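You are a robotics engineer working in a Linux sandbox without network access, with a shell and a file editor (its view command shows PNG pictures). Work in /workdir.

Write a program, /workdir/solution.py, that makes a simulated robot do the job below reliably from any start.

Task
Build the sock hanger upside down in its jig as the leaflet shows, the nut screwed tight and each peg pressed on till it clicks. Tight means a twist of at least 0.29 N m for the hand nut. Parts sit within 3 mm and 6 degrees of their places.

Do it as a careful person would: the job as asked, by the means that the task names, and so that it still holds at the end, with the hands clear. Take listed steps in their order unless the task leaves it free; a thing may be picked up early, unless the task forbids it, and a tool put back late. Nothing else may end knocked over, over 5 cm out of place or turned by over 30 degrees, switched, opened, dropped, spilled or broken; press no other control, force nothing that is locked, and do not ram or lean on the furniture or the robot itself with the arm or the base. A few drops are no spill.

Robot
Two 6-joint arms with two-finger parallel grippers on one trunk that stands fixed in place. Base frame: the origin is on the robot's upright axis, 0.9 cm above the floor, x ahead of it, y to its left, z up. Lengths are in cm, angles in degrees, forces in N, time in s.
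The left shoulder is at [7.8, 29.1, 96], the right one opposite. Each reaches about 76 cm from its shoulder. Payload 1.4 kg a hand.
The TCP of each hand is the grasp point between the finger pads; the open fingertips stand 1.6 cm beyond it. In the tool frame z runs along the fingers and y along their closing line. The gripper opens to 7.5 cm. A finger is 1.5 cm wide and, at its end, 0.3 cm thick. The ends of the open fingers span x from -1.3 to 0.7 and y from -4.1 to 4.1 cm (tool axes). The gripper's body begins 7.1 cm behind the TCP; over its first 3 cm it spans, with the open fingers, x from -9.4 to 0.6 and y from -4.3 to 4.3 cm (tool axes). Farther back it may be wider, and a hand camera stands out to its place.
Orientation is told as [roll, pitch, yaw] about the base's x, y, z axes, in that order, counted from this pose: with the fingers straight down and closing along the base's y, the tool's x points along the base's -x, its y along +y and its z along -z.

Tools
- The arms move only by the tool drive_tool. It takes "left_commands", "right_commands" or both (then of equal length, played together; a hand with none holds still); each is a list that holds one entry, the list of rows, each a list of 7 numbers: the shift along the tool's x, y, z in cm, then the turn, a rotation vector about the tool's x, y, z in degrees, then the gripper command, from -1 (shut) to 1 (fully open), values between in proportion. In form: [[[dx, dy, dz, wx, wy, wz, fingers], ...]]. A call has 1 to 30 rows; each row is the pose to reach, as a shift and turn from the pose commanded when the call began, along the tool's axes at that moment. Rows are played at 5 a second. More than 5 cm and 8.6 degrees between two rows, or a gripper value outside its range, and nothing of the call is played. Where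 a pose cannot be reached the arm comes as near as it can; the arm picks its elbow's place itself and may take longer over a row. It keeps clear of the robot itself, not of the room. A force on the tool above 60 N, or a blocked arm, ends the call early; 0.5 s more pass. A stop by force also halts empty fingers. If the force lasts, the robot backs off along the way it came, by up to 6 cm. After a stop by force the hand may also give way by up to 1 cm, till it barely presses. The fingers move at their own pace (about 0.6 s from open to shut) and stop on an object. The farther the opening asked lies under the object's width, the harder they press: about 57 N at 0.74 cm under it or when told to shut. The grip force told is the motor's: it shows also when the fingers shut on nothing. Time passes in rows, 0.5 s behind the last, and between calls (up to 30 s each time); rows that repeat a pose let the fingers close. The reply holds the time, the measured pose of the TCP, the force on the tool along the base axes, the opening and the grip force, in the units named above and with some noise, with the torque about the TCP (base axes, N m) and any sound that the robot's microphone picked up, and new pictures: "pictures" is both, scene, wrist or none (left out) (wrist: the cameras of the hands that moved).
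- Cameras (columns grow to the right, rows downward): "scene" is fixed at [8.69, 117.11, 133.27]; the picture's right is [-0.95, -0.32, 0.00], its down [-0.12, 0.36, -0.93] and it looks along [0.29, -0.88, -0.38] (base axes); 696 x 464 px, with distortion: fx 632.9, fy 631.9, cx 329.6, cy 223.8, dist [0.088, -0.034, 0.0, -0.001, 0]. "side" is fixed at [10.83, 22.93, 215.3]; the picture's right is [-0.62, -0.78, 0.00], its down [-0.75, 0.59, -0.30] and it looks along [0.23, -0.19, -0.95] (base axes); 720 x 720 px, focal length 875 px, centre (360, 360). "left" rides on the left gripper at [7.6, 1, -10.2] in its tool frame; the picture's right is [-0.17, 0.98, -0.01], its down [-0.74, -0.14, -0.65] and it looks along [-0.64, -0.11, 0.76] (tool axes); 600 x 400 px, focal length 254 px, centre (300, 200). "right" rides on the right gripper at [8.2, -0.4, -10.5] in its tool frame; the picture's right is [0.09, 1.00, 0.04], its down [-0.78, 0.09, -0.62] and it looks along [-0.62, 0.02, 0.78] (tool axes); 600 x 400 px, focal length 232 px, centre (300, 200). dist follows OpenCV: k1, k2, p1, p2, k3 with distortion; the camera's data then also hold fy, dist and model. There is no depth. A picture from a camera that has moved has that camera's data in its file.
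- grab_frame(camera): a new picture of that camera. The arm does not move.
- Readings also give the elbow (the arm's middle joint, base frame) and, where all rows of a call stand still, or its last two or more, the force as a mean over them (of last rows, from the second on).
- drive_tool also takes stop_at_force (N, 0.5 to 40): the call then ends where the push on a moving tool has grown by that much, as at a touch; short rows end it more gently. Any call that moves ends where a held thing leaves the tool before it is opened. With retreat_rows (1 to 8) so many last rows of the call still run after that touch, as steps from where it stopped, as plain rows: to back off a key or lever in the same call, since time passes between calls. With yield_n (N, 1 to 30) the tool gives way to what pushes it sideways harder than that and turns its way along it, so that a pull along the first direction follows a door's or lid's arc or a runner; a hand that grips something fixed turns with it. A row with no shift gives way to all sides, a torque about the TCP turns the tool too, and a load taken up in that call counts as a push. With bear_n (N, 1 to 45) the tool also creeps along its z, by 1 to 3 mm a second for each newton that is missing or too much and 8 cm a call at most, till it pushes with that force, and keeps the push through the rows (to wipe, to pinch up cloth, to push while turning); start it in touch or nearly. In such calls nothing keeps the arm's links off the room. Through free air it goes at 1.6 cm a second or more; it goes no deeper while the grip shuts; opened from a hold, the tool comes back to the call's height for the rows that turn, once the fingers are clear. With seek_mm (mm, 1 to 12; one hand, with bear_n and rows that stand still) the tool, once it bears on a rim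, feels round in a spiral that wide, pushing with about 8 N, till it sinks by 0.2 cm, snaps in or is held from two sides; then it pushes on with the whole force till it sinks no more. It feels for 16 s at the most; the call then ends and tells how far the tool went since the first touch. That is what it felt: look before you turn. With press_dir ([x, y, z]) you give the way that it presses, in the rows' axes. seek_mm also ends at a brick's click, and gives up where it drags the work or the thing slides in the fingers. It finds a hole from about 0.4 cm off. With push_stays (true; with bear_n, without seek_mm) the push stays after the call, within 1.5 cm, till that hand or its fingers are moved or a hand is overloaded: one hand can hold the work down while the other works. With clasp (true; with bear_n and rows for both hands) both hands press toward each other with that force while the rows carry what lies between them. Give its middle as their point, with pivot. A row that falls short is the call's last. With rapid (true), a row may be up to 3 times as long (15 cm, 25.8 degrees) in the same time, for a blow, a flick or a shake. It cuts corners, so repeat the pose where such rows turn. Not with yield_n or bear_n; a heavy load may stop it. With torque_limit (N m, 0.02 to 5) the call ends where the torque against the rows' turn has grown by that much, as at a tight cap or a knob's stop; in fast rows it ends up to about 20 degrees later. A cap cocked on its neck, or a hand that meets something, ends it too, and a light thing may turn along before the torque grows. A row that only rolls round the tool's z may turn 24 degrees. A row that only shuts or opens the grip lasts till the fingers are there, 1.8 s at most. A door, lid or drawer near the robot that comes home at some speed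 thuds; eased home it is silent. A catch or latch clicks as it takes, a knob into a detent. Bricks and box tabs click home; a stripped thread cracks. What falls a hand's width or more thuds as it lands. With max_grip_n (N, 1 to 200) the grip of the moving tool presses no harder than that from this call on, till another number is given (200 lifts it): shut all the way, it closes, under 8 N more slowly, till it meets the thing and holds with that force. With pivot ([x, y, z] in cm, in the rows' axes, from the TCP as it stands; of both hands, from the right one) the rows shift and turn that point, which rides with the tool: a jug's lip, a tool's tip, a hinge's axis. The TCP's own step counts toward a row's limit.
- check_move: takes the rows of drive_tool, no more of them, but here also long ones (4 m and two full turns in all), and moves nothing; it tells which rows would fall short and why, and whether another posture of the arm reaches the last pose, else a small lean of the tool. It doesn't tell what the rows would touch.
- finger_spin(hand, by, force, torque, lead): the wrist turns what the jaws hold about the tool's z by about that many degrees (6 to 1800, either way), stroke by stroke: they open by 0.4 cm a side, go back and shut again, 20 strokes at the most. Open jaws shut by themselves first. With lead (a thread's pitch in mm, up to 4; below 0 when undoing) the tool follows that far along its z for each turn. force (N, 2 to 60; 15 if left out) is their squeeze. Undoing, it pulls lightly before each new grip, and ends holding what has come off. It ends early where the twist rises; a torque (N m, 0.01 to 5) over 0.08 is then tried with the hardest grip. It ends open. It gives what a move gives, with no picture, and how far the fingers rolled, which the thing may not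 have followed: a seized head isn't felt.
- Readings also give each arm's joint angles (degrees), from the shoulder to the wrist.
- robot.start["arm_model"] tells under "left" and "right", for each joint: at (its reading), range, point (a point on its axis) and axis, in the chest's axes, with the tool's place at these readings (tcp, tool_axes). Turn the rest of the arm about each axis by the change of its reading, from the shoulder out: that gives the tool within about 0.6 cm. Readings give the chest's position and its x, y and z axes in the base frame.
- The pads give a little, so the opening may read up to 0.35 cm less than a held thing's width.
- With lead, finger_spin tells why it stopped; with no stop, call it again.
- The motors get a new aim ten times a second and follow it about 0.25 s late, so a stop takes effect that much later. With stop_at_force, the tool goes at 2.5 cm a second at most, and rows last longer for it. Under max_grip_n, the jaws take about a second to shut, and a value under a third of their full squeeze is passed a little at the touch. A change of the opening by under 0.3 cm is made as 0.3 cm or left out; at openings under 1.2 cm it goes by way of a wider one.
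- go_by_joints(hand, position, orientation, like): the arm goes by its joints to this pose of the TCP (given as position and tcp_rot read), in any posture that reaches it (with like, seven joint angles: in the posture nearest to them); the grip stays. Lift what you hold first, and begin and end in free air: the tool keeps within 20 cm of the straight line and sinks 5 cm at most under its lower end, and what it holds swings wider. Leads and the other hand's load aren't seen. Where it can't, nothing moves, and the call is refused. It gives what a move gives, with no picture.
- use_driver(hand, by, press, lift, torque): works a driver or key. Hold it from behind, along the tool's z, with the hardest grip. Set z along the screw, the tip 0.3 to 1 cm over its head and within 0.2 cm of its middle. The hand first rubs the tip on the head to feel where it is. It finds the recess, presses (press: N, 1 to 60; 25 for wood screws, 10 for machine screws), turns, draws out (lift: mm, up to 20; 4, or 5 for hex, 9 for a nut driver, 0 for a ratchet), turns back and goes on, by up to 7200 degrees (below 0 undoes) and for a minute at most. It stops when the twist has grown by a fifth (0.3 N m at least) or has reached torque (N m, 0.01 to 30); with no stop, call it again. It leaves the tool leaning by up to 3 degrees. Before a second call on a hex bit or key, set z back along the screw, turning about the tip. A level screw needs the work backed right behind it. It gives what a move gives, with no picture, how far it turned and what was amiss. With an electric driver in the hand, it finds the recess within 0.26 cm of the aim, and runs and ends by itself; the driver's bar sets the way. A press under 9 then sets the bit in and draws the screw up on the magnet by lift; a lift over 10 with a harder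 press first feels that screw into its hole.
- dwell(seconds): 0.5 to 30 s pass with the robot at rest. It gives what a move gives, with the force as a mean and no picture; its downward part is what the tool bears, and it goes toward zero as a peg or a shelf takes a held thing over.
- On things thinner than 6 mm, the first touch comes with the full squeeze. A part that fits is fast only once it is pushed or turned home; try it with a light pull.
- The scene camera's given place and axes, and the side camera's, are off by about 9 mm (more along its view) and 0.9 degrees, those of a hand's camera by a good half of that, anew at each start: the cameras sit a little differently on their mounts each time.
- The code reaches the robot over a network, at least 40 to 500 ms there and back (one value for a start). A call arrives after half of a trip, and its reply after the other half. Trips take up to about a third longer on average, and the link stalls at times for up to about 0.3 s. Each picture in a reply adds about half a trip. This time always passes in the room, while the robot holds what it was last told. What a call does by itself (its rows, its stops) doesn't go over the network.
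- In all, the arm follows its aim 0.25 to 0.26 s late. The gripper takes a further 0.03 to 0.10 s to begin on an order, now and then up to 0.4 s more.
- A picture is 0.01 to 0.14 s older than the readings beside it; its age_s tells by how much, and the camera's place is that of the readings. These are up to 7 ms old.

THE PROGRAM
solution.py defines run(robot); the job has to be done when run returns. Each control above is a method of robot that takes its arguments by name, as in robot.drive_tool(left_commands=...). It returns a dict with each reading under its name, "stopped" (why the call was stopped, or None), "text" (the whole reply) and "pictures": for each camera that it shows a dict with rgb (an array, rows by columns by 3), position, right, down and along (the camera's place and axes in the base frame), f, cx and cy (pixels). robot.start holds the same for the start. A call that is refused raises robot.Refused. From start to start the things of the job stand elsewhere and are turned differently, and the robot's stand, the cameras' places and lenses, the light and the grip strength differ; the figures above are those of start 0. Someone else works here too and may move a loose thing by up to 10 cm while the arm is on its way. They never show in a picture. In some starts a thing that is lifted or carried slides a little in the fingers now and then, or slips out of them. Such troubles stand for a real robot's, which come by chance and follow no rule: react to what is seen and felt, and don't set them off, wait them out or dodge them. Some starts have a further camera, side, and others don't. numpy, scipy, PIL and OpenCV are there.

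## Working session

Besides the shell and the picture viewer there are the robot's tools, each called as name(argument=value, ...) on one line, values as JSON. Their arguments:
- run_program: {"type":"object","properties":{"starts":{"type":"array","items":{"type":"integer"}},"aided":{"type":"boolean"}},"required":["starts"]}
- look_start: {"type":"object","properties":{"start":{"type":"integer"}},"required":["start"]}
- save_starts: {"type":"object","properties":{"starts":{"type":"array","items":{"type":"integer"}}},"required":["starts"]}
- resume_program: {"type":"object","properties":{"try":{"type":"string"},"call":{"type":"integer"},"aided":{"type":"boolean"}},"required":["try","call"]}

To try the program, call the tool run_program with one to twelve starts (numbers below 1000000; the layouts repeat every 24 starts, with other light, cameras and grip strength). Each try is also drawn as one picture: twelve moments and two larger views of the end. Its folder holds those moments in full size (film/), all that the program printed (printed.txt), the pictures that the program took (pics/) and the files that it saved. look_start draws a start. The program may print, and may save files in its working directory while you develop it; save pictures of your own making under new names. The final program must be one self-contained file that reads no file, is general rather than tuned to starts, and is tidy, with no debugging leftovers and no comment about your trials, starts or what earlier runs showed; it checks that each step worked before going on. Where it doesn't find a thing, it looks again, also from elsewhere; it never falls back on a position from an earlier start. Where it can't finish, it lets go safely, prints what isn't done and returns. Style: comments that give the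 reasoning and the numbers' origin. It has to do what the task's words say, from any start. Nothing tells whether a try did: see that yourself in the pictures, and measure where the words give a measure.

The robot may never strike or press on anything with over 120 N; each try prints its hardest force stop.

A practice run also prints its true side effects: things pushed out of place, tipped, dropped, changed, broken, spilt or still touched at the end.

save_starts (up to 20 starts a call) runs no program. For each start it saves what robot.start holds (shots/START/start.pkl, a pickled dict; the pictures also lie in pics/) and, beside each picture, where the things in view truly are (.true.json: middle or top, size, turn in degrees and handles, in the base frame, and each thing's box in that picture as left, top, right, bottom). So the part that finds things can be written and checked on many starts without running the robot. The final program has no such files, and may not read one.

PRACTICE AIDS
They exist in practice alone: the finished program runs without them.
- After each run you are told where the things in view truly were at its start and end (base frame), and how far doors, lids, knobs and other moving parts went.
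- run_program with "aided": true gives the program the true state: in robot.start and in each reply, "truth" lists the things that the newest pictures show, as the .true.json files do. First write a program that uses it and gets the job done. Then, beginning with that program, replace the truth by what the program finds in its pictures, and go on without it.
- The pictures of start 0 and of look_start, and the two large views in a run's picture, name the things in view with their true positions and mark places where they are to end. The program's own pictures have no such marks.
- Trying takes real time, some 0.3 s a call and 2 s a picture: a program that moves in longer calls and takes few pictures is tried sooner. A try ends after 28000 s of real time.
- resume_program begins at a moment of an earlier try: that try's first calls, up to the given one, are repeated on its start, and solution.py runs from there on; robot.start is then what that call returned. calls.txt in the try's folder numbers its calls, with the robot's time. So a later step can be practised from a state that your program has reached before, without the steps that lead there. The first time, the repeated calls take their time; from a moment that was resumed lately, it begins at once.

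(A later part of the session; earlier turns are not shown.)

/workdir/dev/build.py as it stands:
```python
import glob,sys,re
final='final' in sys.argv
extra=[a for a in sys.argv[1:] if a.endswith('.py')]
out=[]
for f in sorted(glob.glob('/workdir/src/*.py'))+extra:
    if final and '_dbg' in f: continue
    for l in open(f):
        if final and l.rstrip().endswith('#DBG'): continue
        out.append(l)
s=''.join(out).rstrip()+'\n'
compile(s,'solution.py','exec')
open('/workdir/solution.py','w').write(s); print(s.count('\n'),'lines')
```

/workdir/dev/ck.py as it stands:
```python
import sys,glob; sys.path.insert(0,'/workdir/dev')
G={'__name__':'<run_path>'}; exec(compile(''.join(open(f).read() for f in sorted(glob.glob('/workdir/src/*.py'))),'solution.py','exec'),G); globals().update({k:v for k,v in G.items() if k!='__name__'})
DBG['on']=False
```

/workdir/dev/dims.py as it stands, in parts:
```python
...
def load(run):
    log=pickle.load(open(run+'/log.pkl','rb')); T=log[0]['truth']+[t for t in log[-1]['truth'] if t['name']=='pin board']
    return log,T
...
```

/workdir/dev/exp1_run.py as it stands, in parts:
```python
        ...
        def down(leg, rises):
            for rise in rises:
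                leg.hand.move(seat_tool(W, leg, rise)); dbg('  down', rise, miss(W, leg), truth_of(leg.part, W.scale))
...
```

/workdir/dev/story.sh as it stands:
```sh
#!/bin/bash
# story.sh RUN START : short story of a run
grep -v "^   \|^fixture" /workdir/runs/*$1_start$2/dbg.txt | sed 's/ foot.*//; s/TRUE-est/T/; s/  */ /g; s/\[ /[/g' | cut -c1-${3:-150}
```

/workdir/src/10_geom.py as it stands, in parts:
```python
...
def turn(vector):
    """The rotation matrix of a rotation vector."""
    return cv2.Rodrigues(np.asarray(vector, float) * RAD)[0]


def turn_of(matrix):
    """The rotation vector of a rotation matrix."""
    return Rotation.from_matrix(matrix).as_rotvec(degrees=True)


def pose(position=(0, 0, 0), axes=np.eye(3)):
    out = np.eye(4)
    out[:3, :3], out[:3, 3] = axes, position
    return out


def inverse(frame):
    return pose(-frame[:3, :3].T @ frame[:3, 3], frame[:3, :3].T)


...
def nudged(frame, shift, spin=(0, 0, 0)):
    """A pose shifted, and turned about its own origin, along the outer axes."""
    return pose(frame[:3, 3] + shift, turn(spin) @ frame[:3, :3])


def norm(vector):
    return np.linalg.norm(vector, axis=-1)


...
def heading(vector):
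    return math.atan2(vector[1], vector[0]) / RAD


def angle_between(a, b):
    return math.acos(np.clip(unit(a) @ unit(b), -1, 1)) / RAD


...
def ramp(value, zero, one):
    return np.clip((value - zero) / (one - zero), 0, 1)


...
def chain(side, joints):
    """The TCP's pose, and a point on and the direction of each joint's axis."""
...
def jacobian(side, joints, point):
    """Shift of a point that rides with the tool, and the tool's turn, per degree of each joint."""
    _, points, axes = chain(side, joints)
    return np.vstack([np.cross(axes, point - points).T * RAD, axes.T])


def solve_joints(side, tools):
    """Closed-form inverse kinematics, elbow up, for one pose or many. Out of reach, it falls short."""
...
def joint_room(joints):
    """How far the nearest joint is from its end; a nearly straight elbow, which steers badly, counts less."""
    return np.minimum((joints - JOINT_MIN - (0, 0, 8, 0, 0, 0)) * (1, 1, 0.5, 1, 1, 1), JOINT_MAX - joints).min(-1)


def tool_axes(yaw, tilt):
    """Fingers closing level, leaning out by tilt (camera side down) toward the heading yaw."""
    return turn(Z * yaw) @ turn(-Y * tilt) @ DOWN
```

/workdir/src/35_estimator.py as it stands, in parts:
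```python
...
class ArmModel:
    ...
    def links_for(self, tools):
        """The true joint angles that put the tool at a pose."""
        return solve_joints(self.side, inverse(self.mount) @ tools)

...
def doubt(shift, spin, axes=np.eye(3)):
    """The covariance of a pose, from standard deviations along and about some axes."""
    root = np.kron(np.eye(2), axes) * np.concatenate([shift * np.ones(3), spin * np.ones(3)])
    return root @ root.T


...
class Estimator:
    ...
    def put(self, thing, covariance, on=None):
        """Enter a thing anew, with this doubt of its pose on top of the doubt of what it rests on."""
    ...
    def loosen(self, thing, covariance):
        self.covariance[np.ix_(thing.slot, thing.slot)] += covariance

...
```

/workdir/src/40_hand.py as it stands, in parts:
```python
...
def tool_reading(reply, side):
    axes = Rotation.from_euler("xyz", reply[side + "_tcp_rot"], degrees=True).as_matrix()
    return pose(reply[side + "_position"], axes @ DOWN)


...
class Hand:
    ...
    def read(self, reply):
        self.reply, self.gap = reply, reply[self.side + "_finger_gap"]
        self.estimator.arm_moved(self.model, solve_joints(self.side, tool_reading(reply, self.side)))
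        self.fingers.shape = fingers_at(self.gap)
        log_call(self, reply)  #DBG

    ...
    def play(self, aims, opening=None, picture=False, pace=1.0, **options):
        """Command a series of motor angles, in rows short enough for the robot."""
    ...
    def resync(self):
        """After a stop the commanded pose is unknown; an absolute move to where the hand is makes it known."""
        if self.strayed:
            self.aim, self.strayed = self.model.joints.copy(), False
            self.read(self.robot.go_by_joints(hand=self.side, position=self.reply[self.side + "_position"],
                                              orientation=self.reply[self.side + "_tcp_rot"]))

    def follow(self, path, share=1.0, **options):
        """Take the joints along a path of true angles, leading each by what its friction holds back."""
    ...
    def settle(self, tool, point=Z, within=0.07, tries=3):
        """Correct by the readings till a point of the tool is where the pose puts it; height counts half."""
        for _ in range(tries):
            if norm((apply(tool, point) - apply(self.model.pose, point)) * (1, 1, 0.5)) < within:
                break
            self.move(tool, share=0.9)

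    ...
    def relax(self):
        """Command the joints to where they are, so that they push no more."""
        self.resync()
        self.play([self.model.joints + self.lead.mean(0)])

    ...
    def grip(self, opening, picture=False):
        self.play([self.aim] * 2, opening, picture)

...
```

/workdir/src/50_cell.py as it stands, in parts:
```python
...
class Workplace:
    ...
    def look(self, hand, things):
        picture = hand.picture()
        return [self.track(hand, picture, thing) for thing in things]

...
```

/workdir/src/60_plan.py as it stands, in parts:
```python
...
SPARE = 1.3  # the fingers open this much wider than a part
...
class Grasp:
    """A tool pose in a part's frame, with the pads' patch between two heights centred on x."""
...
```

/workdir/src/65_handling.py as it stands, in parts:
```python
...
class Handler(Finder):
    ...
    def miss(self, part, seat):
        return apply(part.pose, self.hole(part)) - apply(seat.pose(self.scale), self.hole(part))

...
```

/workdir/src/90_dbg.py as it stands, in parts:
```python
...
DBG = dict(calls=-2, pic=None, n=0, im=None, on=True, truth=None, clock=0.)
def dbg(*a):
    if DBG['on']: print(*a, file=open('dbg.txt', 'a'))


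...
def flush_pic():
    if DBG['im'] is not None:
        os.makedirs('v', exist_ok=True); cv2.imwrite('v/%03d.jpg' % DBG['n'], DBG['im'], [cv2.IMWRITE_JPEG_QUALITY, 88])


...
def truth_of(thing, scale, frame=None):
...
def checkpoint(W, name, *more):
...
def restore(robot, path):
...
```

```bash
cd /workdir && cat > /tmp/a.py <<'E'
exec(open('/workdir/dev/ck.py').read())
import pickle
T=pickle.load(open('dev/alltruth.pkl','rb'))
k=list(T)[0]; print(type(T),k,type(T[k]))
for s in sorted(T):
    if s>19: continue
    L=T[s] if isinstance(T[s],list) else T[s].values()
    hub=[t for t in L if t['name']=='hanger hub']
    if not hub: print(s,'none'); continue
    c=np.array(hub[0]['centre'])+Z*(1.63+1.87)
    out=[]
    for side in ('left','right'):
      o=[]
      for tilt in (0,12,24,34,44):
        g=Grasp(0,0.3,1.3,0,tilt,2.6,0)
        ok=[joint_room(solve_joints(side,pose(c,turn(Z*yaw))@g.tool))>3 for yaw in range(-180,180,10)]
        best=cur=0
        for v in ok:
            cur=cur+1 if v else 0; best=max(best,cur)
        o.append(best*10)
      out.append(o)
    print(s,c.round(),out)
E
python /tmp/a.py
```

```text
<class 'dict'> 0 <class 'list'>
0 [51.  7. 83.] [[30, 130, 170, 170, 170], [0, 0, 0, 90, 110]]
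1 none
2 [41.  3. 84.] [[240, 230, 220, 210, 190], [60, 230, 200, 190, 180]]
3 [ 45. -12.  84.] [[0, 0, 0, 90, 120], [240, 230, 220, 200, 200]]
4 [40.  1. 83.] [[240, 230, 210, 210, 190], [240, 230, 220, 210, 190]]
5 [39. -8. 83.] [[40, 210, 180, 170, 170], [240, 230, 220, 200, 200]]
6 none
7 [51.  0. 84.] [[0, 0, 100, 130, 140], [0, 0, 100, 130, 140]]
8 none
9 [49. 12. 83.] [[120, 230, 220, 200, 190], [0, 0, 0, 60, 100]]
10 [52.  6. 84.] [[10, 0, 150, 160, 160], [0, 0, 0, 90, 120]]
11 [47. -8. 83.] [[0, 0, 80, 120, 140], [120, 230, 220, 200, 190]]
12 [52.  3. 84.] [[0, 0, 110, 130, 150], [0, 0, 0, 100, 120]]
13 [47.  1. 84.] [[30, 180, 180, 180, 160], [10, 0, 150, 160, 160]]
14 [40. -4. 84.] [[60, 230, 200, 190, 180], [240, 230, 220, 210, 190]]
15 none
16 [ 44. -18.  82.] [[0, 0, 0, 0, 90], [240, 230, 220, 200, 190]]
17 [43. -3. 83.] [[40, 230, 190, 180, 170], [240, 230, 220, 200, 190]]
18 [52. -5. 82.] [[0, 0, 0, 100, 120], [10, 0, 140, 150, 150]]
19 none
```

```bash
cd /workdir && cat > dev/exp4.py <<'E'


def tr(name):
    L = [t for t in (DBG['truth'] or []) if t['name'] == name]
    return L and {k: v for k, v in L[0].items() if k not in ('name', 'box', 'boxes', 'size')}


def run(robot):
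    s = 5 if abs(robot.start['clock'] - 570.6) < 2 else 3
    W, leg = restore(robot, f'/workdir/runs/017_start{s}/nut.pkl')
    hand, nut = leg.hand, leg.part
    dbg(robot.start['truth'])
    def about(tool, a, dz=0):
        c = pose(W.hub.position)
        return nudged(c, Z * dz, Z * a) @ inverse(c) @ tool
    def span(tool, sign):
        a = 0
        while abs(a) < 200 and joint_room(hand.model.links_for(about(tool, a + 5 * sign))) > 6: a += 5 * sign
        return a
    try:
        for k in range(12):
            tool = hand.model.pose
            by = max(span(tool, -1), -180)
            try:
                for half in range(2):
                    hand.follow([hand.model.links_for(about(tool, a, 0.25 * a / 360 - 0.1)) for a in np.linspace(half * by / 2, (half + 1) * by / 2, int(abs(by) / 14) + 2)[1:]], picture=True, max_grip_n=15 if k else 200, torque_limit=0.2)
                    dbg('TURN', k, by, hand.reply[hand.side + '_moment'], tr('hand nut'), tr('hanger hub')['yaw'])
            except Setback as e:
                dbg('STOP', e, tr('hand nut')); hand.resync(); hand.grip(0, picture=True); dbg(tr('hand nut'), tr('hanger hub')); break
            if k == 0:
                nut.frame, nut.holder, hand.held = nut.pose, None, None
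                nut.mounted = True
                W.estimator.put(nut, doubt(0.1, 1))
            hand.relax()
            hand.grip(hand.gap + SPARE)
            tool = hand.model.pose
            by = min(span(tool, 1), 180)
            hand.follow([hand.model.links_for(about(tool, a, 0.2)) for a in np.linspace(0, by, int(abs(by) / 7) + 2)[1:]], picture=True)
            W.estimator.loosen(nut, doubt((0.02, 0.02, 0.15), 0.1))
            dbg('LOOK', W.look(hand, [t for t in W.things if t.mounted]), W.miss(nut, leg.seat), truth_of(nut, W.scale))
            yaw = heading(hand.model.pose[:3, 1]) - 90
            goal = pose(nut.position, turn(Z * yaw)) @ Grasp(0, 0.4, 1.3, 0, leg.grasp.label[3], 2.6, 0).tool
            hand.settle(goal, within=0.12)
            dbg('GRIP', hand.model.pose[:3, 3] - goal[:3, 3])
            hand.play([hand.aim] * 2, 0, max_grip_n=15)
        checkpoint(W, 'down', leg)
    finally:
        flush_pic()
E
python dev/build.py dev/exp4.py
```

```text
2107 lines
```

resume_program(try="017_start5", call=315, aided=true)

```text
start 5: the program ran to its end; ended at 831 s after 109 calls; force stops 0; side effects: hanger nut is still touched; picture: runs/018_start5/film.png
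truly, at the start (base frame, cm): hanger arm middle [21.6, 17.2, 74.8], turned -89.0 degrees; hanger arm middle [32.6, 8.6, 74.8], turned 7.0 degrees; hanger arm middle [39.1, 17.3, 74.8], turned -62.0 degrees; hanger arm middle [32.3, 27.8, 74.8], turned -90.0 degrees; clamp disc middle [55.8, -14.6, 74.1], turned -15.0 degrees; swivel peg middle [27.6, -40.9, 74.9], turned 177.0 degrees; swivel peg middle [56.8, -20.9, 74.5], turned 29.0 degrees; swivel peg middle [42.1, -36.6, 75.4], turned -56.0 degrees; swivel peg middle [53.5, -33.9, 74.5], turned -70.0 degrees; swivel peg middle [25.9, -14.6, 75.4], turned 179.0 degrees; swivel peg middle [26.5, -8.9, 75.5], turned -97.0 degrees; swivel peg middle [31.6, -50.7, 74.5], turned -101.0 degrees; swivel peg middle [47.3, -33.6, 74.9], turned 11.0 degrees; hand nut middle [26.3, -0.3, 76.0], turned 60.0 degrees; swivel peg middle [42.8, -40.8, 75.4], turned -24.0 degrees; hanger hub middle [38.9, -7.7, 79.9], turned -91.0 degrees
truly, at the end (base frame, cm): hanger arm middle [45.4, -1.0, 82.8], turned 46.0 degrees; hanger arm middle [32.3, -1.0, 82.8], turned 136.0 degrees; hanger arm middle [32.1, -14.1, 82.8], turned -137.0 degrees; hanger arm middle [45.5, -14.2, 82.9], turned -45.0 degrees; clamp disc middle [38.9, -7.6, 83.4], turned 18.0 degrees; swivel peg middle [27.6, -40.9, 74.9], turned 177.0 degrees; swivel peg middle [56.8, -20.9, 74.5], turned 29.0 degrees; swivel peg middle [42.1, -36.6, 75.4], turned -56.0 degrees; swivel peg middle [53.5, -33.9, 74.5], turned -70.0 degrees; swivel peg middle [25.9, -14.6, 75.4], turned 179.0 degrees; swivel peg middle [26.5, -8.9, 75.5], turned -97.0 degrees; swivel peg middle [31.6, -50.7, 74.5], turned -101.0 degrees; swivel peg middle [47.3, -33.6, 74.9],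 turned 11.0 degrees; hand nut middle [38.9, -7.6, 85.2], turned -56.0 degrees; swivel peg middle [42.8, -40.8, 75.4], turned -24.0 degrees; hanger hub middle [38.9, -7.6, 79.9], turned -90.0 degrees
```

```bash
cd /workdir && head -1 runs/018_start5/dbg.txt | cut -c1-100; grep -v "^  " runs/018_start5/dbg.txt | tail -n +2 | cut -c1-260 | head -60; grep "^   \." runs/018_start5/dbg.txt | head -22 | cut -c1-220
```

```text
[{'name': 'hanger arm', 'centre': [45.6, -1.0, 82.8], 'size': [15.1, 1.6, 2.2], 'yaw': 45.0, 'tilt':
TURN 0 -105 [0.01, 0.11, 0.12] {'centre': [38.9, -7.7, 85.8], 'yaw': -19.0, 'tilt': 0, 'foot_top_z': [84.4, 87.2]} -92.0
TURN 0 -105 [-0.05, -0.04, 0.11] {'centre': [38.9, -7.7, 85.8], 'yaw': -72.0, 'tilt': 0, 'foot_top_z': [84.4, 87.1]} -92.0
LOOK [True, True, True, True, False, True, True] [ 0.08 -0.02  0.78] TRUE-est [-0.45  0.08 -0.08] tilt 0/1 yaw -72.0/-132 foot [84.4, 87.1]
GRIP [-0.08  0.06 -0.04]
TURN 1 -175 [0.02, -0.05, 0.16] {'centre': [38.9, -7.7, 85.8], 'yaw': -160.0, 'tilt': 0, 'foot_top_z': [84.4, 87.1]} -92.0
TURN 1 -175 [-0.09, -0.04, 0.1] {'centre': [38.9, -7.7, 85.7], 'yaw': 113.0, 'tilt': 0, 'foot_top_z': [84.4, 87.1]} -92.0
LOOK [True, True, True, True, False, True, True] [ 0.08 -0.02  0.71] TRUE-est [-0.45  0.07 -0.12] tilt 0/1 yaw 113.0/-132 foot [84.4, 87.1]
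GRIP [-0.04 -0.04 -0.08]
TURN 2 -180 [-0.02, -0.1, 0.17] {'centre': [38.9, -7.7, 85.7], 'yaw': 24.0, 'tilt': 0, 'foot_top_z': [84.3, 87.0]} -92.0
TURN 2 -180 [-0.06, -0.02, 0.11] {'centre': [38.9, -7.7, 85.7], 'yaw': -66.0, 'tilt': 1, 'foot_top_z': [84.3, 87.0]} -92.0
LOOK [True, True, True, True, False, True, True] [ 0.08 -0.01  0.64] TRUE-est [-0.46  0.07 -0.15] tilt 0/1 yaw -67.0/-132 foot [84.3, 87.0]
GRIP [-0.23 -0.   -0.07]
TURN 3 -180 [-0.05, -0.08, 0.15] {'centre': [38.9, -7.7, 85.6], 'yaw': -156.0, 'tilt': 0, 'foot_top_z': [84.3, 87.0]} -92.0
TURN 3 -180 [-0.08, 0.02, 0.08] {'centre': [38.9, -7.7, 85.6], 'yaw': 114.0, 'tilt': 1, 'foot_top_z': [84.2, 87.0]} -92.0
LOOK [True, True, True, True, False, True, True] [ 0.08 -0.01  0.57] TRUE-est [-0.45  0.07 -0.08] tilt 0/1 yaw 114.0/-132 foot [84.2, 86.9]
GRIP [-0.06 -0.05  0.01]
TURN 4 -180 [0.09, -0.11, 0.15] {'centre': [38.9, -7.7, 85.6], 'yaw': 24.0, 'tilt': 0, 'foot_top_z': [84.2, 86.9]} -92.0
TURN 4 -180 [-0.05, 0.02, 0.14] {'centre': [38.9, -7.7, 85.5], 'yaw': -65.0, 'tilt': 0, 'foot_top_z': [84.2, 86.9]} -92.0
LOOK [True, True, True, True, False, True, True] [ 0.08 -0.01  0.51] TRUE-est [-0.45  0.07 -0.12] tilt 0/1 yaw -66.0/-132 foot [84.2, 86.9]
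GRIP [-0.21 -0.11 -0.21]
TURN 5 -180 [0.05, -0.03, 0.14] {'centre': [38.9, -7.7, 85.5], 'yaw': -155.0, 'tilt': 0, 'foot_top_z': [84.1, 86.8]} -92.0
TURN 5 -180 [-0.12, 0.02, 0.13] {'centre': [38.9, -7.7, 85.5], 'yaw': 115.0, 'tilt': 1, 'foot_top_z': [84.1, 86.9]} -92.0
LOOK [True, True, True, True, False, True, True] [ 0.08 -0.01  0.44] TRUE-est [-0.46  0.07 -0.06] tilt 0/0 yaw 115.0/-132 foot [84.1, 86.8]
GRIP [-0.09 -0.01 -0.06]
TURN 6 -180 [0.02, -0.1, 0.14] {'centre': [38.9, -7.7, 85.4], 'yaw': 26.0, 'tilt': 0, 'foot_top_z': [84.1, 86.8]} -92.0
TURN 6 -180 [-0.09, -0.02, 0.15] {'centre': [38.9, -7.7, 85.4], 'yaw': -64.0, 'tilt': 0, 'foot_top_z': [84.0, 86.8]} -92.0
LOOK [True, True, True, True, False, True, True] [ 0.08 -0.01  0.37] TRUE-est [-0.46  0.07 -0.09] tilt 0/1 yaw -64.0/-132 foot [84.0, 86.7]
GRIP [0.05 0.01 0.01]
TURN 7 -180 [-0.02, -0.06, 0.16] {'centre': [38.9, -7.7, 85.4], 'yaw': -154.0, 'tilt': 0, 'foot_top_z': [84.0, 86.7]} -92.0
TURN 7 -180 [-0.09, 0.01, 0.12] {'centre': [38.9, -7.7, 85.4], 'yaw': 117.0, 'tilt': 1, 'foot_top_z': [84.0, 86.8]} -92.0
LOOK [True, True, True, True, False, True, True] [ 0.07 -0.01  0.3 ] TRUE-est [-0.46  0.07 -0.12] tilt 0/1 yaw 116.0/-132 foot [84.0, 86.7]
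GRIP [ 0.02 -0.05 -0.2 ]
TURN 8 -180 [0.04, -0.05, 0.18] {'centre': [38.9, -7.7, 85.3], 'yaw': 26.0, 'tilt': 0, 'foot_top_z': [83.9, 86.7]} -92.0
TURN 8 -180 [-0.07, 0.01, 0.12] {'centre': [38.9, -7.7, 85.3], 'yaw': -64.0, 'tilt': 1, 'foot_top_z': [83.9, 86.7]} -92.0
LOOK [True, True, True, True, False, True, True] [ 0.07 -0.01  0.22] TRUE-est [-0.46  0.07 -0.05] tilt 0/1 yaw -64.0/-132 foot [83.9, 86.6]
GRIP [-0.14 -0.09 -0.23]
TURN 9 -180 [0.01, -0.09, 0.2] {'centre': [38.9, -7.7, 85.2], 'yaw': -153.0, 'tilt': 0, 'foot_top_z': [83.9, 86.6]} -92.0
TURN 9 -180 [-0.08, 0.03, 0.13] {'centre': [38.9, -7.7, 85.2], 'yaw': 117.0, 'tilt': 0, 'foot_top_z': [83.9, 86.6]} -92.0
LOOK [True, True, True, True, False, True, True] [ 0.07 -0.01  0.18] TRUE-est [-0.46  0.07 -0.1 ] tilt 0/1 yaw 117.0/-132 foot [83.9, 86.6]
GRIP [0.14 0.03 0.08]
TURN 10 -180 [0.0, -0.07, 0.14] {'centre': [38.9, -7.7, 85.2], 'yaw': 27.0, 'tilt': 0, 'foot_top_z': [83.8, 86.5]} -92.0
TURN 10 -180 [-0.08, -0.15, 0.35] {'centre': [38.9, -7.7, 85.2], 'yaw': -46.0, 'tilt': 0, 'foot_top_z': [83.8, 86.5]} -92.0
LOOK [True, True, True, True, False, True, True] [ 0.07 -0.01  0.13] TRUE-est [-0.45  0.07 -0.05] tilt 0/1 yaw -46.0/-132 foot [83.8, 86.5]
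GRIP [ 0.06 -0.13 -0.16]
STOP the right arm stopped: stopped in row 11 (right hand): the torque grew by the amount asked; the commanded pose is now the measured one {'centre': [38.9, -7.6, 85.2], 'yaw': -56.0, 'tilt': 0, 'foot_top_z': [83.8, 86.5]}
{'centre': [38.9, -7.6, 85.2], 'yaw': -56.0, 'tilt': 0, 'foot_top_z': [83.8, 86.5]} {'centre': [38.9, -7.6, 79.9], 'yaw': -90.0, 'tilt': 0, 'foot_top_z': [74.9, 84.9]}
SAVED down clock 830.5
   . t573.4 r run<<module> [38.98 -7.41 86.64] lag [ 0.3  1.9 -1.5  1.9 -1.   1.6] F [-6.3, -7.0, -0.3] gap 2.72  
   . t576.4 r run<<module> [39.23 -7.38 86.63] lag [-0.4  1.7 -1.1  1.2  1.2  1.4] F [-8.6, -6.5, 0.6] gap 2.72  
   . t577.3 r relax<run<<module> [39.23 -7.37 86.66] lag [-0.2  0.1 -0.5  0.4  0.3 -0.1] F [-0.7, -0.6, 0.3] gap 2.72  
   . t578.6 r grip<run<<module> [39.22 -7.34 86.66] lag [-0.2  0.1 -0.5  0.4  0.3 -0.2] F [-0.8, -0.5, -0.1] gap 4.0  
   . t582.6 r run<<module> [39.29 -7.8  86.92] lag [-0.5 -1.6  0.5 -0.7  1.9 -2.1] F [7.4, 8.0, -0.5] gap 4.0  
   . t586.1 r run<<module> [39.26 -7.98 86.58] lag [-0.4  1.5 -1.7  1.7  1.1 -1.3] F [-9.2, -3.3, 0.4] gap 4.0  
   . t587.3 r move<settle [39.15 -8.37 86.35] lag [-0.4  1.3 -1.6  1.1 -1.2 -0.4] F [-9.5, -2.2, -0.7] gap 4.0  
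   . t588.4 r move<settle [39.29 -8.25 86.51] lag [ 0.3 -1.6 -1.4 -1.  -1.   0.8] F [-1.3, -0.3, -3.9] gap 4.0  
   . t589.5 r move<settle [39.42 -8.21 86.58] lag [ 0.1 -0.8 -1.2 -0.5 -1.  -0.7] F [-4.7, -0.7, -4.0] gap 4.0  
   . t591.5 r run<<module><_run_code [39.46 -8.19 86.61] lag [ 0.1 -0.8 -1.1 -0.5 -0.9 -0.6] F [0.6, -0.5, -0.5] gap 2.72  
   . t595.8 r run<<module> [38.78 -7.97 86.51] lag [ 0.4  1.4 -0.9  0.9 -1.1  1.1] F [-4.3, -4.2, 0.5] gap 2.72  
   . t599.8 r run<<module> [39.04 -7.45 86.51] lag [-0.3  1.6 -1.   1.1  1.1  1.4] F [-7.1, -5.6, -1.1] gap 2.72  
   . t600.7 r relax<run<<module> [39.05 -7.45 86.54] lag [-0.1  0.  -0.3  0.2  0.1 -0.2] F [-3.4, -1.4, 1.2] gap 2.72  
   . t602.4 r grip<run<<module> [39.05 -7.44 86.54] lag [-0.1  0.  -0.4  0.3  0.1 -0.1] F [-2.3, -2.1, -0.4] gap 4.0  
   . t606.4 r run<<module> [39.19 -7.96 86.85] lag [-0.6 -0.9  0.6 -1.   2.  -2.3] F [4.5, 4.9, 0.8] gap 4.0  
   . t609.7 r run<<module> [39.24 -8.19 86.52] lag [-0.5  1.6 -1.8  1.5  1.1 -1.2] F [-11.3, -2.2, -0.6] gap 4.0  
   . t610.9 r move<settle [39.5  -8.29 86.46] lag [-0.3  1.4 -1.2 -1.  -1.1 -0.4] F [-9.8, -3.0, 0.2] gap 4.0  
   . t613.0 r run<<module><_run_code [39.64 -8.28 86.41] lag [-0.4  1.3 -1.2 -0.6 -0.8 -0.4] F [-9.6, -3.5, 0.3] gap 2.72  
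   . t618.6 r run<<module> [38.73 -7.99 86.35] lag [ 0.2  1.7 -1.1  1.5 -0.9  1.4] F [-6.2, -4.5, 1.3] gap 2.72  
   . t622.6 r run<<module> [39.04 -7.39 86.35] lag [-0.1  1.6 -0.9  1.1  1.1  1.7] F [-7.1, -6.5, -0.3] gap 2.72  
   . t623.5 r relax<run<<module> [39.07 -7.4  86.38] lag [-0.1 -0.  -0.2  0.1  0.2 -0.2] F [-1.7, -0.8, 0.6] gap 2.72  
   . t624.8 r grip<run<<module> [39.08 -7.41 86.39] lag [-0.1  0.1 -0.4  0.3  0.2 -0.1] F [-2.7, -0.4, -0.3] gap 4.0  
```

```bash
cd /workdir && tail -2 runs/018_start5/calls.txt; cat > dev/exp5.py <<'E'


def tr(name):
    L = [t for t in (DBG['truth'] or []) if t['name'] == name]
    return L and {k: v for k, v in L[0].items() if k not in ('name', 'box', 'boxes', 'size')}


def run(robot):
    W, leg = restore(robot, '/workdir/runs/018_start5/down.pkl')
    hand, nut = leg.hand, leg.part
    try:
        hand.play([hand.aim] * 3, 0, max_grip_n=200)
        for torque in (0.2, 0.3, 0.3, 0.3, 0.4, 0.4, 0.4, 0.4, 0.5, 0.5, 0.5, 0.5, .5, .5, 0.6, 0.6, 0.6, 0.6, 0.8, 0.8, 0.8, 0.8, 1, 1, 1, 1, 1.2, 1.2, 1.2, 1.5, 1.5, 1.5, 2, 2, 2, 2.5, 2.5):
            J = jacobian(hand.side, hand.model.links, nut.position)
            rate = np.linalg.solve(J, [0, 0, 0, 0, 0, -1.0])
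            lead = np.where(rate > 0, hand.lead[1], hand.lead[0]) * ramp(np.abs(rate), 0.02, 0.1)
            off = J[3:].T @ (-Z * torque * 100) / hand.STIFFNESS
            hand.play([hand.model.joints + lead + off] * 2, picture=True)
            felt = ((hand.aim - hand.model.joints - lead) * hand.STIFFNESS) @ rate / 100
            dbg('T', torque, 'felt %.2f' % felt, hand.reply[hand.side + '_moment'], 'tool %.1f' % heading(hand.model.pose[:3, 1]), 'nut', tr('hand nut')['yaw'], tr('hand nut')['tilt'], 'hub', tr('hanger hub')['yaw'], 'disc', tr('clamp disc')['yaw'], hand.reply[hand.side + '_grip_force'], [l for l in hand.reply['text'].split('\n') if 'heard' in l])
        dbg(rate, lead * hand.STIFFNESS * rate / 100)
    finally:
        flush_pic()
E
python dev/build.py dev/exp5.py
```

```text
423 829.4 s go_by_joints
424 830.5 s drive_tool
2082 lines
```

resume_program(try="018_start5", call=424, aided=true)

```text
start 5: the program ran to its end; ended at 874 s after 38 calls; force stops 0; side effects: hanger nut is still touched; picture: runs/019_start5/film.png
truly, at the start (base frame, cm): hanger arm middle [21.6, 17.2, 74.8], turned -89.0 degrees; hanger arm middle [32.6, 8.6, 74.8], turned 7.0 degrees; hanger arm middle [39.1, 17.3, 74.8], turned -62.0 degrees; hanger arm middle [32.3, 27.8, 74.8], turned -90.0 degrees; clamp disc middle [55.8, -14.6, 74.1], turned -15.0 degrees; swivel peg middle [27.6, -40.9, 74.9], turned 177.0 degrees; swivel peg middle [56.8, -20.9, 74.5], turned 29.0 degrees; swivel peg middle [42.1, -36.6, 75.4], turned -56.0 degrees; swivel peg middle [53.5, -33.9, 74.5], turned -70.0 degrees; swivel peg middle [25.9, -14.6, 75.4], turned 179.0 degrees; swivel peg middle [26.5, -8.9, 75.5], turned -97.0 degrees; swivel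 peg middle [31.6, -50.7, 74.5], turned -101.0 degrees; swivel peg middle [47.3, -33.6, 74.9], turned 11.0 degrees; hand nut middle [26.3, -0.3, 76.0], turned 60.0 degrees; swivel peg middle [42.8, -40.8, 75.4], turned -24.0 degrees; hanger hub middle [38.9, -7.7, 79.9], turned -91.0 degrees
truly, at the end (base frame, cm): hanger arm middle [45.8, -1.5, 83.1], turned 42.0 degrees; hanger arm middle [32.7, -0.8, 83.1], turned 132.0 degrees; hanger arm middle [31.9, -14.0, 82.9], turned -139.0 degrees; hanger arm middle [45.2, -14.6, 82.9], turned -47.0 degrees; clamp disc middle [38.8, -7.8, 83.5], turned 6.0 degrees; swivel peg middle [27.6, -40.9, 74.9], turned 177.0 degrees; swivel peg middle [56.8, -20.9, 74.5], turned 29.0 degrees; swivel peg middle [42.1, -36.6, 75.4], turned -56.0 degrees; swivel peg middle [53.5, -33.9, 74.5], turned -70.0 degrees; swivel peg middle [25.9, -14.6, 75.4], turned 179.0 degrees; swivel peg middle [26.5, -8.9, 75.5], turned -97.0 degrees; swivel peg middle [31.6, -50.7, 74.5], turned -101.0 degrees; swivel peg middle [47.3, -33.6, 74.9], turned 11.0 degrees; hand nut middle [38.9, -7.8, 85.3], turned -113.0 degrees; swivel peg middle [42.8, -40.8, 75.4], turned -24.0 degrees; hanger hub middle [38.9, -7.7, 80.0], turned -92.0 degrees
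```

```bash
cd /workdir && grep -v "^  " runs/019_start5/dbg.txt | cut -c1-200
```

```text
T 0.2 felt -0.07 [0.07, 0.12, 0.06] tool 149.1 nut -57.0 0 hub -91.0 disc 16.0 59.5 []
T 0.3 felt 0.06 [0.01, 0.11, 0.3] tool 148.2 nut -58.0 0 hub -92.0 disc 15.0 59.4 []
T 0.3 felt 0.23 [-0.04, 0.16, 0.43] tool 148.0 nut -58.0 0 hub -92.0 disc 15.0 59.6 []
T 0.3 felt 0.23 [-0.06, 0.09, 0.41] tool 147.7 nut -58.0 0 hub -92.0 disc 15.0 60.1 []
T 0.4 felt 0.38 [-0.02, 0.09, 0.46] tool 147.3 nut -58.0 0 hub -92.0 disc 15.0 59.3 []
T 0.4 felt 0.33 [-0.08, 0.03, 0.45] tool 147.0 nut -59.0 0 hub -92.0 disc 15.0 59.7 []
T 0.4 felt 0.36 [-0.11, 0.02, 0.42] tool 146.8 nut -59.0 0 hub -92.0 disc 14.0 59.5 []
T 0.4 felt 0.32 [-0.05, 0.0, 0.45] tool 146.5 nut -59.0 0 hub -92.0 disc 14.0 59.5 []
T 0.5 felt 0.39 [-0.16, -0.05, 0.53] tool 145.8 nut -60.0 0 hub -92.0 disc 14.0 59.8 []
T 0.5 felt 0.40 [-0.14, -0.09, 0.54] tool 145.4 nut -60.0 0 hub -92.0 disc 14.0 59.3 []
T 0.5 felt 0.45 [-0.17, -0.07, 0.5] tool 144.9 nut -61.0 0 hub -92.0 disc 13.0 59.6 []
T 0.5 felt 0.43 [-0.15, -0.09, 0.51] tool 144.6 nut -61.0 0 hub -92.0 disc 13.0 59.0 []
T 0.5 felt 0.37 [-0.18, -0.11, 0.57] tool 144.1 nut -61.0 0 hub -92.0 disc 13.0 59.8 []
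T 0.5 felt 0.49 [-0.22, -0.1, 0.53] tool 143.8 nut -62.0 0 hub -92.0 disc 13.0 59.3 []
T 0.6 felt 0.37 [-0.19, -0.07, 0.54] tool 142.9 nut -63.0 0 hub -92.0 disc 12.0 58.9 []
T 0.6 felt 0.49 [-0.2, -0.14, 0.58] tool 142.2 nut -63.0 1 hub -92.0 disc 12.0 59.3 []
T 0.6 felt 0.46 [-0.23, -0.1, 0.58] tool 141.6 nut -64.0 1 hub -92.0 disc 12.0 59.4 []
T 0.6 felt 0.51 [-0.23, -0.12, 0.64] tool 141.0 nut -64.0 1 hub -92.0 disc 12.0 59.3 []
T 0.8 felt 0.56 [-0.27, -0.17, 0.63] tool 139.7 nut -65.0 1 hub -92.0 disc 11.0 59.1 []
T 0.8 felt 0.57 [-0.3, -0.17, 0.64] tool 138.6 nut -67.0 1 hub -92.0 disc 11.0 59.5 []
T 0.8 felt 0.56 [-0.24, -0.14, 0.65] tool 137.5 nut -68.0 1 hub -92.0 disc 11.0 59.9 []
T 0.8 felt 0.59 [-0.28, -0.17, 0.72] tool 136.4 nut -69.0 1 hub -92.0 disc 11.0 59.6 []
T 1 felt 0.64 [-0.41, -0.27, 0.67] tool 134.5 nut -70.0 1 hub -92.0 disc 10.0 60.0 []
T 1 felt 0.60 [-0.34, -0.22, 0.75] tool 132.7 nut -72.0 1 hub -92.0 disc 10.0 59.6 []
T 1 felt 0.63 [-0.34, -0.2, 0.77] tool 130.9 nut -74.0 1 hub -92.0 disc 10.0 59.9 []
T 1 felt 0.62 [-0.31, -0.21, 0.81] tool 129.1 nut -76.0 1 hub -92.0 disc 9.0 59.5 []
T 1.2 felt 0.74 [-0.41, -0.29, 0.83] tool 126.8 nut -78.0 1 hub -92.0 disc 9.0 59.4 []
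T 1.2 felt 0.69 [-0.24, -0.35, 0.89] tool 124.4 nut -80.0 1 hub -92.0 disc 9.0 59.6 []
T 1.2 felt 0.74 [-0.18, -0.31, 0.9] tool 122.2 nut -82.0 1 hub -92.0 disc 9.0 59.6 []
T 1.5 felt 0.81 [-0.26, -0.42, 0.95] tool 118.8 nut -85.0 1 hub -92.0 disc 8.0 59.3 []
T 1.5 felt 0.85 [-0.25, -0.37, 1.01] tool 115.6 nut -89.0 1 hub -92.0 disc 8.0 59.6 []
T 1.5 felt 0.89 [-0.29, -0.27, 1.05] tool 112.7 nut -91.0 1 hub -92.0 disc 8.0 59.1 []
T 2 felt 1.02 [-0.55, -0.34, 1.15] tool 107.8 nut -96.0 1 hub -92.0 disc 7.0 59.6 []
T 2 felt 1.16 [-0.56, -0.36, 1.23] tool 103.8 nut -100.0 1 hub -92.0 disc 7.0 59.4 []
T 2 felt 1.12 [-0.5, -0.4, 1.28] tool 99.7 nut -104.0 1 hub -92.0 disc 7.0 60.2 []
T 2.5 felt 1.25 [-0.64, -0.39, 1.4] tool 93.9 nut -109.0 1 hub -92.0 disc 6.0 60.3 []
T 2.5 felt 1.53 [-0.84, -0.23, 1.53] tool 89.5 nut -113.0 1 hub -92.0 disc 6.0 60.6 []
[ 0.07  0.06 -0.1   0.24 -0.41  1.01] [0.02 0.06 0.19 0.04 0.08 0.2 ]
```

```bash
cd /workdir && n=$(grep -n "SAVED dark1" runs/017_start3/dbg.txt | cut -d: -f1); tail -n +$n runs/017_start3/dbg.txt | grep "click<\|PICK\|sink\|SETB" | head -42 | cut -c1-230
```

```text
PICK peg yellow right (2.85, -0.47, 0, -12) [ 35.84 -26.52  75.29] cost 2.4 seat
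SETBACK the peg did not find its pin
PICK peg yellow right (2.85, -0.47, 0, -12) [37.74  6.88 75.27] cost 1.5 seat
SETBACK the peg did not find its pin
PICK peg yellow right (2.85, -0.47, 0, -12) [37.67  6.61 75.27] cost 1.2 seat
   . t1158.4 r sink<thread<mount [ 50.45 -17.79  85.97] lag [-0.   2.2  0.1  2.4 -0.4  0. ] F [-4.7, -0.8, 7.2] gap 1.28  
  sink [0.07 0.01 0.6 ] TRUE-est [0.18 0.02 0.23] tilt 1/1 yaw -53.0/128 foot [83.7, 88.9]
   . t1159.8 r click<mount<fill [ 50.45 -17.84  85.92] lag [ 0.   1.9  1.4  7.2 -0.6  0.1] F [0.6, 0.1, 4.5] gap 1.28  
   . t1161.2 r click<mount<fill [ 50.36 -17.85  85.76] lag [-0.   2.9  1.9 10.7 -0.9  0.1] F [0.7, 0.1, 6.8] gap 1.28  
   . t1162.6 r click<mount<fill [ 50.34 -17.9   85.62] lag [ 0.1  3.7  2.6 14.4 -1.2  0.2] F [0.9, 0.3, 9.7] gap 1.28  
   . t1164.0 r click<mount<fill [ 50.15 -17.94  85.19] lag [ 0.   4.6  3.1 17.5 -1.5  0.1] F [0.1, 0.2, 13.2] gap 1.28  ['heard: snap']
   . t1165.3 r click<mount<fill [ 50.03 -17.95  85.08] lag [-0.   5.6  3.6 21.7 -2.   0.1] F [0.3, 1.1, 15.6] gap 1.28  
   . t1166.8 r click<mount<fill [ 49.91 -17.96  84.79] lag [-0.   6.8  4.6 26.4 -2.6  0.2] F [2.4, 1.6, 17.3] gap 1.28  
   . t1168.6 r click<mount<fill [ 49.97 -18.14  85.53] lag [ 0.   9.6  4.9 32.1 -2.6  0.4] F [-5.9, -1.0, 8.2] gap 1.28 stopped in row 1 (right hand): the arm was blocked; the commanded pose is now the measured one ['stops so far:
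SETBACK the right arm stopped: stopped in row 1 (right hand): the arm was blocked; the commanded pose is now the measured one
PICK peg yellow right (2.85, -0.47, 0, -12) [37.96  7.02 75.27] cost 1.1 seat
   . t1216.1 r sink<thread<mount [ 50.27 -17.98  85.59] lag [-0.1  1.7  0.2  2.9 -0.3  0. ] F [-3.6, -0.6, 8.1] gap 1.28  ['stops so far: 1']
  sink [-0.03  0.03  0.15] TRUE-est [-0.   -0.15  0.21] tilt 0/1 yaw -54.0/126 foot [83.2, 88.4]
   . t1217.5 r click<mount<fill [ 50.23 -17.96  85.53] lag [ 0.   1.8  1.3  7.4 -0.8  0.1] F [-0.8, -1.0, 7.2] gap 1.28  ['stops so far: 1']
   . t1219.0 r click<mount<fill [ 50.16 -17.96  85.37] lag [-0.1  2.7  1.9 11.  -1.   0.1] F [-0.8, 0.4, 10.2] gap 1.28  ['stops so far: 1']
   . t1220.4 r click<mount<fill [ 50.09 -17.98  85.19] lag [-0.   3.8  2.6 14.3 -1.4  0.1] F [-1.0, -0.3, 12.1] gap 1.28  ['stops so far: 1']
   . t1221.8 r click<mount<fill [ 50.02 -18.01  85.07] lag [ 0.1  4.8  3.2 18.1 -1.9  0.2] F [-2.1, -0.4, 13.7] gap 1.28  ['stops so far: 1']
   . t1223.1 r click<mount<fill [ 49.83 -18.07  84.82] lag [-0.   5.6  3.6 22.1 -2.   0.1] F [-0.1, 0.1, 15.4] gap 1.28  ['stops so far: 1']
   . t1224.6 r click<mount<fill [ 49.68 -18.07  84.47] lag [ 0.   6.6  4.6 26.6 -2.9  0.2] F [-0.1, 0.9, 17.0] gap 1.28  ['stops so far: 1']
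   . t1226.3 r click<mount<fill [ 49.53 -18.1   85.36] lag [ 0.  10.   4.6 31.8 -3.5  0.4] F [-4.8, -0.3, 6.8] gap 1.28 stopped in row 1 (right hand): the arm was blocked; the commanded pose is now the measured one ['stops so far:
SETBACK the right arm stopped: stopped in row 1 (right hand): the arm was blocked; the commanded pose is now the measured one
```

```bash
cd /workdir && for s in 3 5; do dev/story.sh 017 $s 125 | sed '/SAVED teal4/q' | awk '/^PICK/{if(n>12)printf "%s",buf; buf="";n=0} {buf=buf $0 "\n"; n++} END{if(n>12)printf "%s",buf}' | head -42; done
```

```text
PICK arm teal left (-2.4, 0.22, 0, 44) [27.03 2.95 74.44] cost 2.0 seat
 at grasp err [0.08 -0.08 0.05] T [0.22 -0.14 0.13] tilt 0/0 yaw -84.0/-84
 lifted gap 1.39 T [0.16 -0.2 0.05] tilt 0/0 yaw -84.0/-84
 hover [0.19 0.13 1.89] T [0.25 -0.2 0.12] tilt 1/0 yaw -42.0/-42
 land [-0.02 -0.07 1.11] want [0. 0. 1.01] T [0.29 -0.24 0.18] tilt 1/1 yaw -43.0/-43
 land [0.01 -0.06 1.13] want [-0.1 0.11 1.11] T [0.26 -0.24 0.18] tilt 1/1 yaw -43.0/-43
 land [-0.18 0.19 1.06] want [-0.11 0.12 1.12] T [0.25 -0.16 0.22] tilt 2/1 yaw -43.0/-43
 land [-0.19 0.21 1.09] want [-0.1 0.11 1.11] T [0.26 -0.18 0.2 ] tilt 2/2 yaw -43.0/-43
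 land [-0.09 0.11 1.25] want [-0.09 0.1 1.1 ] T [0.27 -0.19 0.18] tilt 1/1 yaw -43.0/-43
 land [-0.12 0.16 1.15] want [-0.1 0.11 1.11] T [0.21 -0.24 0.1 ] tilt 1/1 yaw -43.0/-43
 hover [-0.06 0.26 1.46] T [0.29 -0.23 0.21] tilt 1/1 yaw -42.0/-42
 land [-0.18 0.17 1.38] want [-0.16 0.17 1.12] T [0.28 -0.15 0.19] tilt 1/1 yaw -42.0/-42
 land [-0.19 0.17 1.15] want [-0.17 0.15 1.13] T [0.2 -0.17 0.23] tilt 1/1 yaw -42.0/-42
 land [-0.15 0.12 1.17] want [-0.06 0.07 1.14] T [0.26 -0.22 0.18] tilt 1/1 yaw -42.0/-42
 land [-0.11 0.15 1.12] want [-0.05 0.08 1.15] T [0.22 -0.23 0.14] tilt 1/1 yaw -42.0/-42
 land [-0.1 0.11 1.19] want [-0.04 0.07 1.14] T [0.2 -0.2 0.16] tilt 0/1 yaw -42.0/-42
 land [-0.16 0.19 1.71] want [-0.18 0.26 1.15] T [0.27 -0.17 0.15] tilt 0/1 yaw -42.0/-42
 hover [-0.13 0.25 1.54] T [0.26 -0.22 0.22] tilt 0/1 yaw -42.0/-42
 land [-0.2 0.27 1.43] want [-0.18 0.26 1.15] T [0.24 -0.22 0.15] tilt 1/1 yaw -42.0/-42
 hover [-0.06 0.24 1.81] T [0.3 -0.21 0.21] tilt 0/0 yaw -42.0/-42
 land [-0.19 0.3 1.23] want [-0.18 0.26 1.15] T [0.3 -0.17 0.14] tilt 1/1 yaw -42.0/-42
 land [-0.35 0.19 1.12] want [-0.28 0.18 1.15] T [0.27 -0.14 0.18] tilt 1/1 yaw -42.0/-42
 land [-0.38 0.27 1.12] want [-0.28 0.18 1.15] T [0.21 -0.12 0.2 ] tilt 1/2 yaw -42.0/-42
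 land [-0.32 0.33 1.12] want [-0.24 0.2 1.14] T [0.29 -0.14 0.2 ] tilt 1/1 yaw -43.0/-43
 land [-0.27 0.27 1.14] want [-0.22 0.18 1.13] T [0.23 -0.19 0.17] tilt 1/1 yaw -43.0/-42
 land [-0.18 0.28 1.13] want [-0.16 0.27 1.14] T [0.27 -0.18 0.17] tilt 1/1 yaw -43.0/-43
 hover [-0.13 0.27 1.66] T [0.27 -0.13 0.2 ] tilt 1/1 yaw -42.0/-42
 land [-0.3 0.05 1.4 ] want [-0.25 0.13 1.13] T [0.22 -0.13 0.17] tilt 1/1 yaw -42.0/-42
 land [-0.27 0.15 1.1 ] want [-0.26 0.14 1.14] T [0.18 -0.14 0.2 ] tilt 1/1 yaw -42.0/-42
 land [-0.02 0.09 1.03] want [0.02 0.11 1.13] T [0.17 -0.14 0.22] tilt 1/0 yaw -41.0/-41
 sink [0.01 0.06 0.68] T [0.22 -0.1 0.26] tilt 0/0 yaw -41.0/-41
 seat [0.02 0.06 0.68] T [0.2 -0.16 0.27] tilt 1/0 yaw -41.0/-41
 seat [0.01 0.07 0.68] T [0.21 -0.15 0.27] tilt 1/0 yaw -41.0/-41
 seat [0.01 0.07 0.7 ] T [0.21 -0.13 0.26] tilt 1/0 yaw -41.0/-41
 CONFIRM True [0.01 -0.01 0.03] T [0.08 0.01 0.35] tilt 0/0 yaw -41.0/-41
SAVED teal1 clock 361.7
PICK arm teal left (-2.4, 0.22, 0, 34) [39.36 17.39 73.82] cost 2.1 seat
 at grasp err [0.06 0.05 -0.03] T [-0.21 -0.16 -0.09] tilt 0/0 yaw -62.0/-62
 lifted gap 1.51 T [-0.13 -0.2 -0.11] tilt 0/0 yaw -62.0/-62
 hover [0.35 0.41 1.86] T [-0.63 -0.12 -0.25] tilt 1/0 yaw -136.0/-136
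 hover [0.39 0.23 1.46] T [-0.62 -0.22 -0.19] tilt 0/0 yaw -136.0/-135
 hover [0.25 0.13 1.21] T [-0.66 -0.23 -0.13] tilt 0/0 yaw -136.0/-135
 land [0.21 0.05 1.31] want [0. 0. 1.09] T [-0.68 -0.25 -0.08] tilt 0/0 yaw -134.0/-134
 land [0.36 0.1 1.62] want [0.19 0.18 1.31] T [-0.63 -0.2 -0.13] tilt 1/1 yaw -132.0/-132
 hover [0.02 0.29 1.89] T [-0.68 -0.19 -0.14] tilt 0/0 yaw -136.0/-136
 land [0.28 0.31 1.2 ] want [0.19 0.18 1.31] T [-0.67 -0.25 -0.07] tilt 1/1 yaw -135.0/-135
 sink [0.28 0.29 1.18] T [-0.68 -0.23 -0.05] tilt 1/1 yaw -135.0/-135
 land [0.19 0.06 1.3 ] want [0.14 0.13 1.24] T [-0.6 -0.21 -0.05] tilt 1/1 yaw -138.0/-137
 land [0.26 0.24 1.46] want [0.19 0.19 1.3 ] T [-0.67 -0.27 -0.05] tilt 1/1 yaw -136.0/-136
 land [0.27 0.26 1.29] want [0.21 0.19 1.3 ] T [-0.59 -0.18 -0.06] tilt 1/1 yaw -134.0/-134
 land [0.24 0.15 1.21] want [0.18 0.2 1.3 ] T [-0.6 -0.23 -0.11] tilt 0/1 yaw -135.0/-134
 sink [0.23 0.13 1.17] T [-0.59 -0.2 -0.06] tilt 0/1 yaw -135.0/-134
 land [0.31 0.11 1.65] want [0.18 0.2 1.3 ] T [-0.65 -0.22 -0.07] tilt 1/1 yaw -132.0/-132
 hover [0.33 0.15 2.08] T [-0.59 -0.24 -0.09] tilt 1/0 yaw -136.0/-136
 land [0.26 0.11 1.63] want [0.18 0.2 1.3 ] T [-0.63 -0.2 -0.07] tilt 0/0 yaw -136.0/-136
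 hover [0.22 0.17 1.69] T [-0.55 -0.19 -0.03] tilt 1/0 yaw -136.0/-136
 land [0.2 0.19 1.52] want [0.18 0.2 1.3 ] T [-0.63 -0.22 -0.06] tilt 1/1 yaw -137.0/-137
 hover [0.31 0.12 2.01] T [-0.63 -0.25 -0.03] tilt 1/1 yaw -136.0/-136
 land [0.27 0.13 1.52] want [0.18 0.2 1.3 ] T [-0.62 -0.24 -0.05] tilt 0/0 yaw -136.0/-136
SETBACK the arm did not find its pin
 laid True T [-0.18 -0.13 -0.1 ] tilt 0/0 yaw -30.0/-30
PICK arm teal left (-2.4, 0.22, 0, 34) [39.98 20.03 73.85] cost 1.8 seat
 at grasp err [-0.06 -0. 0.13] T [-0.16 -0.17 -0.13] tilt 0/0 yaw -30.0/-30
 lifted gap 1.51 T [-0. -0.27 -0.09] tilt 1/1 yaw -30.0/-30
 hover [0.05 -0.04 1.18] T [-0.72 -0.32 -0.11] tilt 0/0 yaw -136.0/-135
 land [0.07 -0.03 1.23] want [0. 0. 1.09] T [-0.69 -0.28 -0.15] tilt 1/1 yaw -135.0/-135
 land [0.24 0.07 1.3 ] want [0.12 0.11 1.23] T [-0.67 -0.24 -0.16] tilt 1/1 yaw -135.0/-135
 land [0.31 0.04 1.32] want [0.15 0.13 1.27] T [-0.68 -0.27 -0.17] tilt 1/1 yaw -134.0/-134
 land [0.19 0.15 1.2 ] want [0.18 0.16 1.3 ] T [-0.65 -0.2 -0.13] tilt 2/1 yaw -133.0/-133
 sink [0.11 0.12 0.78] T [-0.69 -0.22 -0.11] tilt 2/1 yaw -133.0/-133
 seat [0.11 0.11 0.77] T [-0.63 -0.27 -0.09] tilt 2/1 yaw -133.0/-133
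 seat [0.1 0.1 0.78] T [-0.67 -0.18 -0.1 ] tilt 2/1 yaw -132.0/-132
 seat [0.1 0.1 0.79] T [-0.61 -0.2 -0.12] tilt 1/1 yaw -132.0/-131
 CONFIRM True [0.02 -0.07 0.08] T [-0.57 -0.11 -0.1 ] tilt 0/1 yaw -138.0/-137
SAVED teal3 clock 348.6
```

```bash
cd /workdir && grep -h "^CHECK" runs/017_start5/dbg.txt | cut -c1-1500
```

```text
CHECK {'stopped': None, 'text': "left hand would fall short: row 1 (row 1: the arm would meet the robot's body; short by 9.5 cm and 37.0 degrees; no clear posture reaches the last pose from here; it does with the tool turned by [0.0, 15.0, -3.0] degrees about the base axes)", 'left hand would fall short': "row 1 (row 1: the arm would meet the robot's body; short by 9.5 cm and 37.0 degrees; no clear posture reaches the last pose from here; it does with the tool turned by [0.0, 15.0, -3.0] degrees about the base axes)", 'pictures': {}}
```

```bash
cd /workdir && cat > dev/exp6.py <<'E'


def run(robot):
    start = tool_reading(robot.start, 'left')
    rng = np.random.default_rng(0)
    out = []
    while len(out) < 500:
        t = pose((rng.uniform(17, 40), rng.uniform(-25, 60), rng.choice([rng.uniform(73, 79), rng.uniform(82, 92)])), tool_axes(rng.uniform(-180, 180), rng.uniform(-35, 95)))
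        q = solve_joints('left', t)
        if joint_room(q) < 2 or norm(chain('left', q)[0][:3, 3] - t[:3, 3]) > 0.1: continue
        if t[2, 3] < 80 and angle_between(t[:3, 2], -Z) > 48: continue
        q0 = solve_joints('left', start)
        rows = []
        for s in (0.33, 0.66, 1):
            m = inverse(start) @ nudged(chain('left', q0 + s * (q - q0))[0], Z * 6 * (s < 1))
            rows.append([float(v) for v in (*m[:3, 3], *turn_of(m[:3, :3]), -0.2)])
        try:
            r = robot.check_move(left_commands=[rows])['text']
        except robot.Refused as e:
            r = 'refused ' + str(e)
        out.append((t, q, r))
    pickle.dump(out, open('probe.pkl', 'wb'))
E
python dev/build.py dev/exp6.py
```

```text
2081 lines
```

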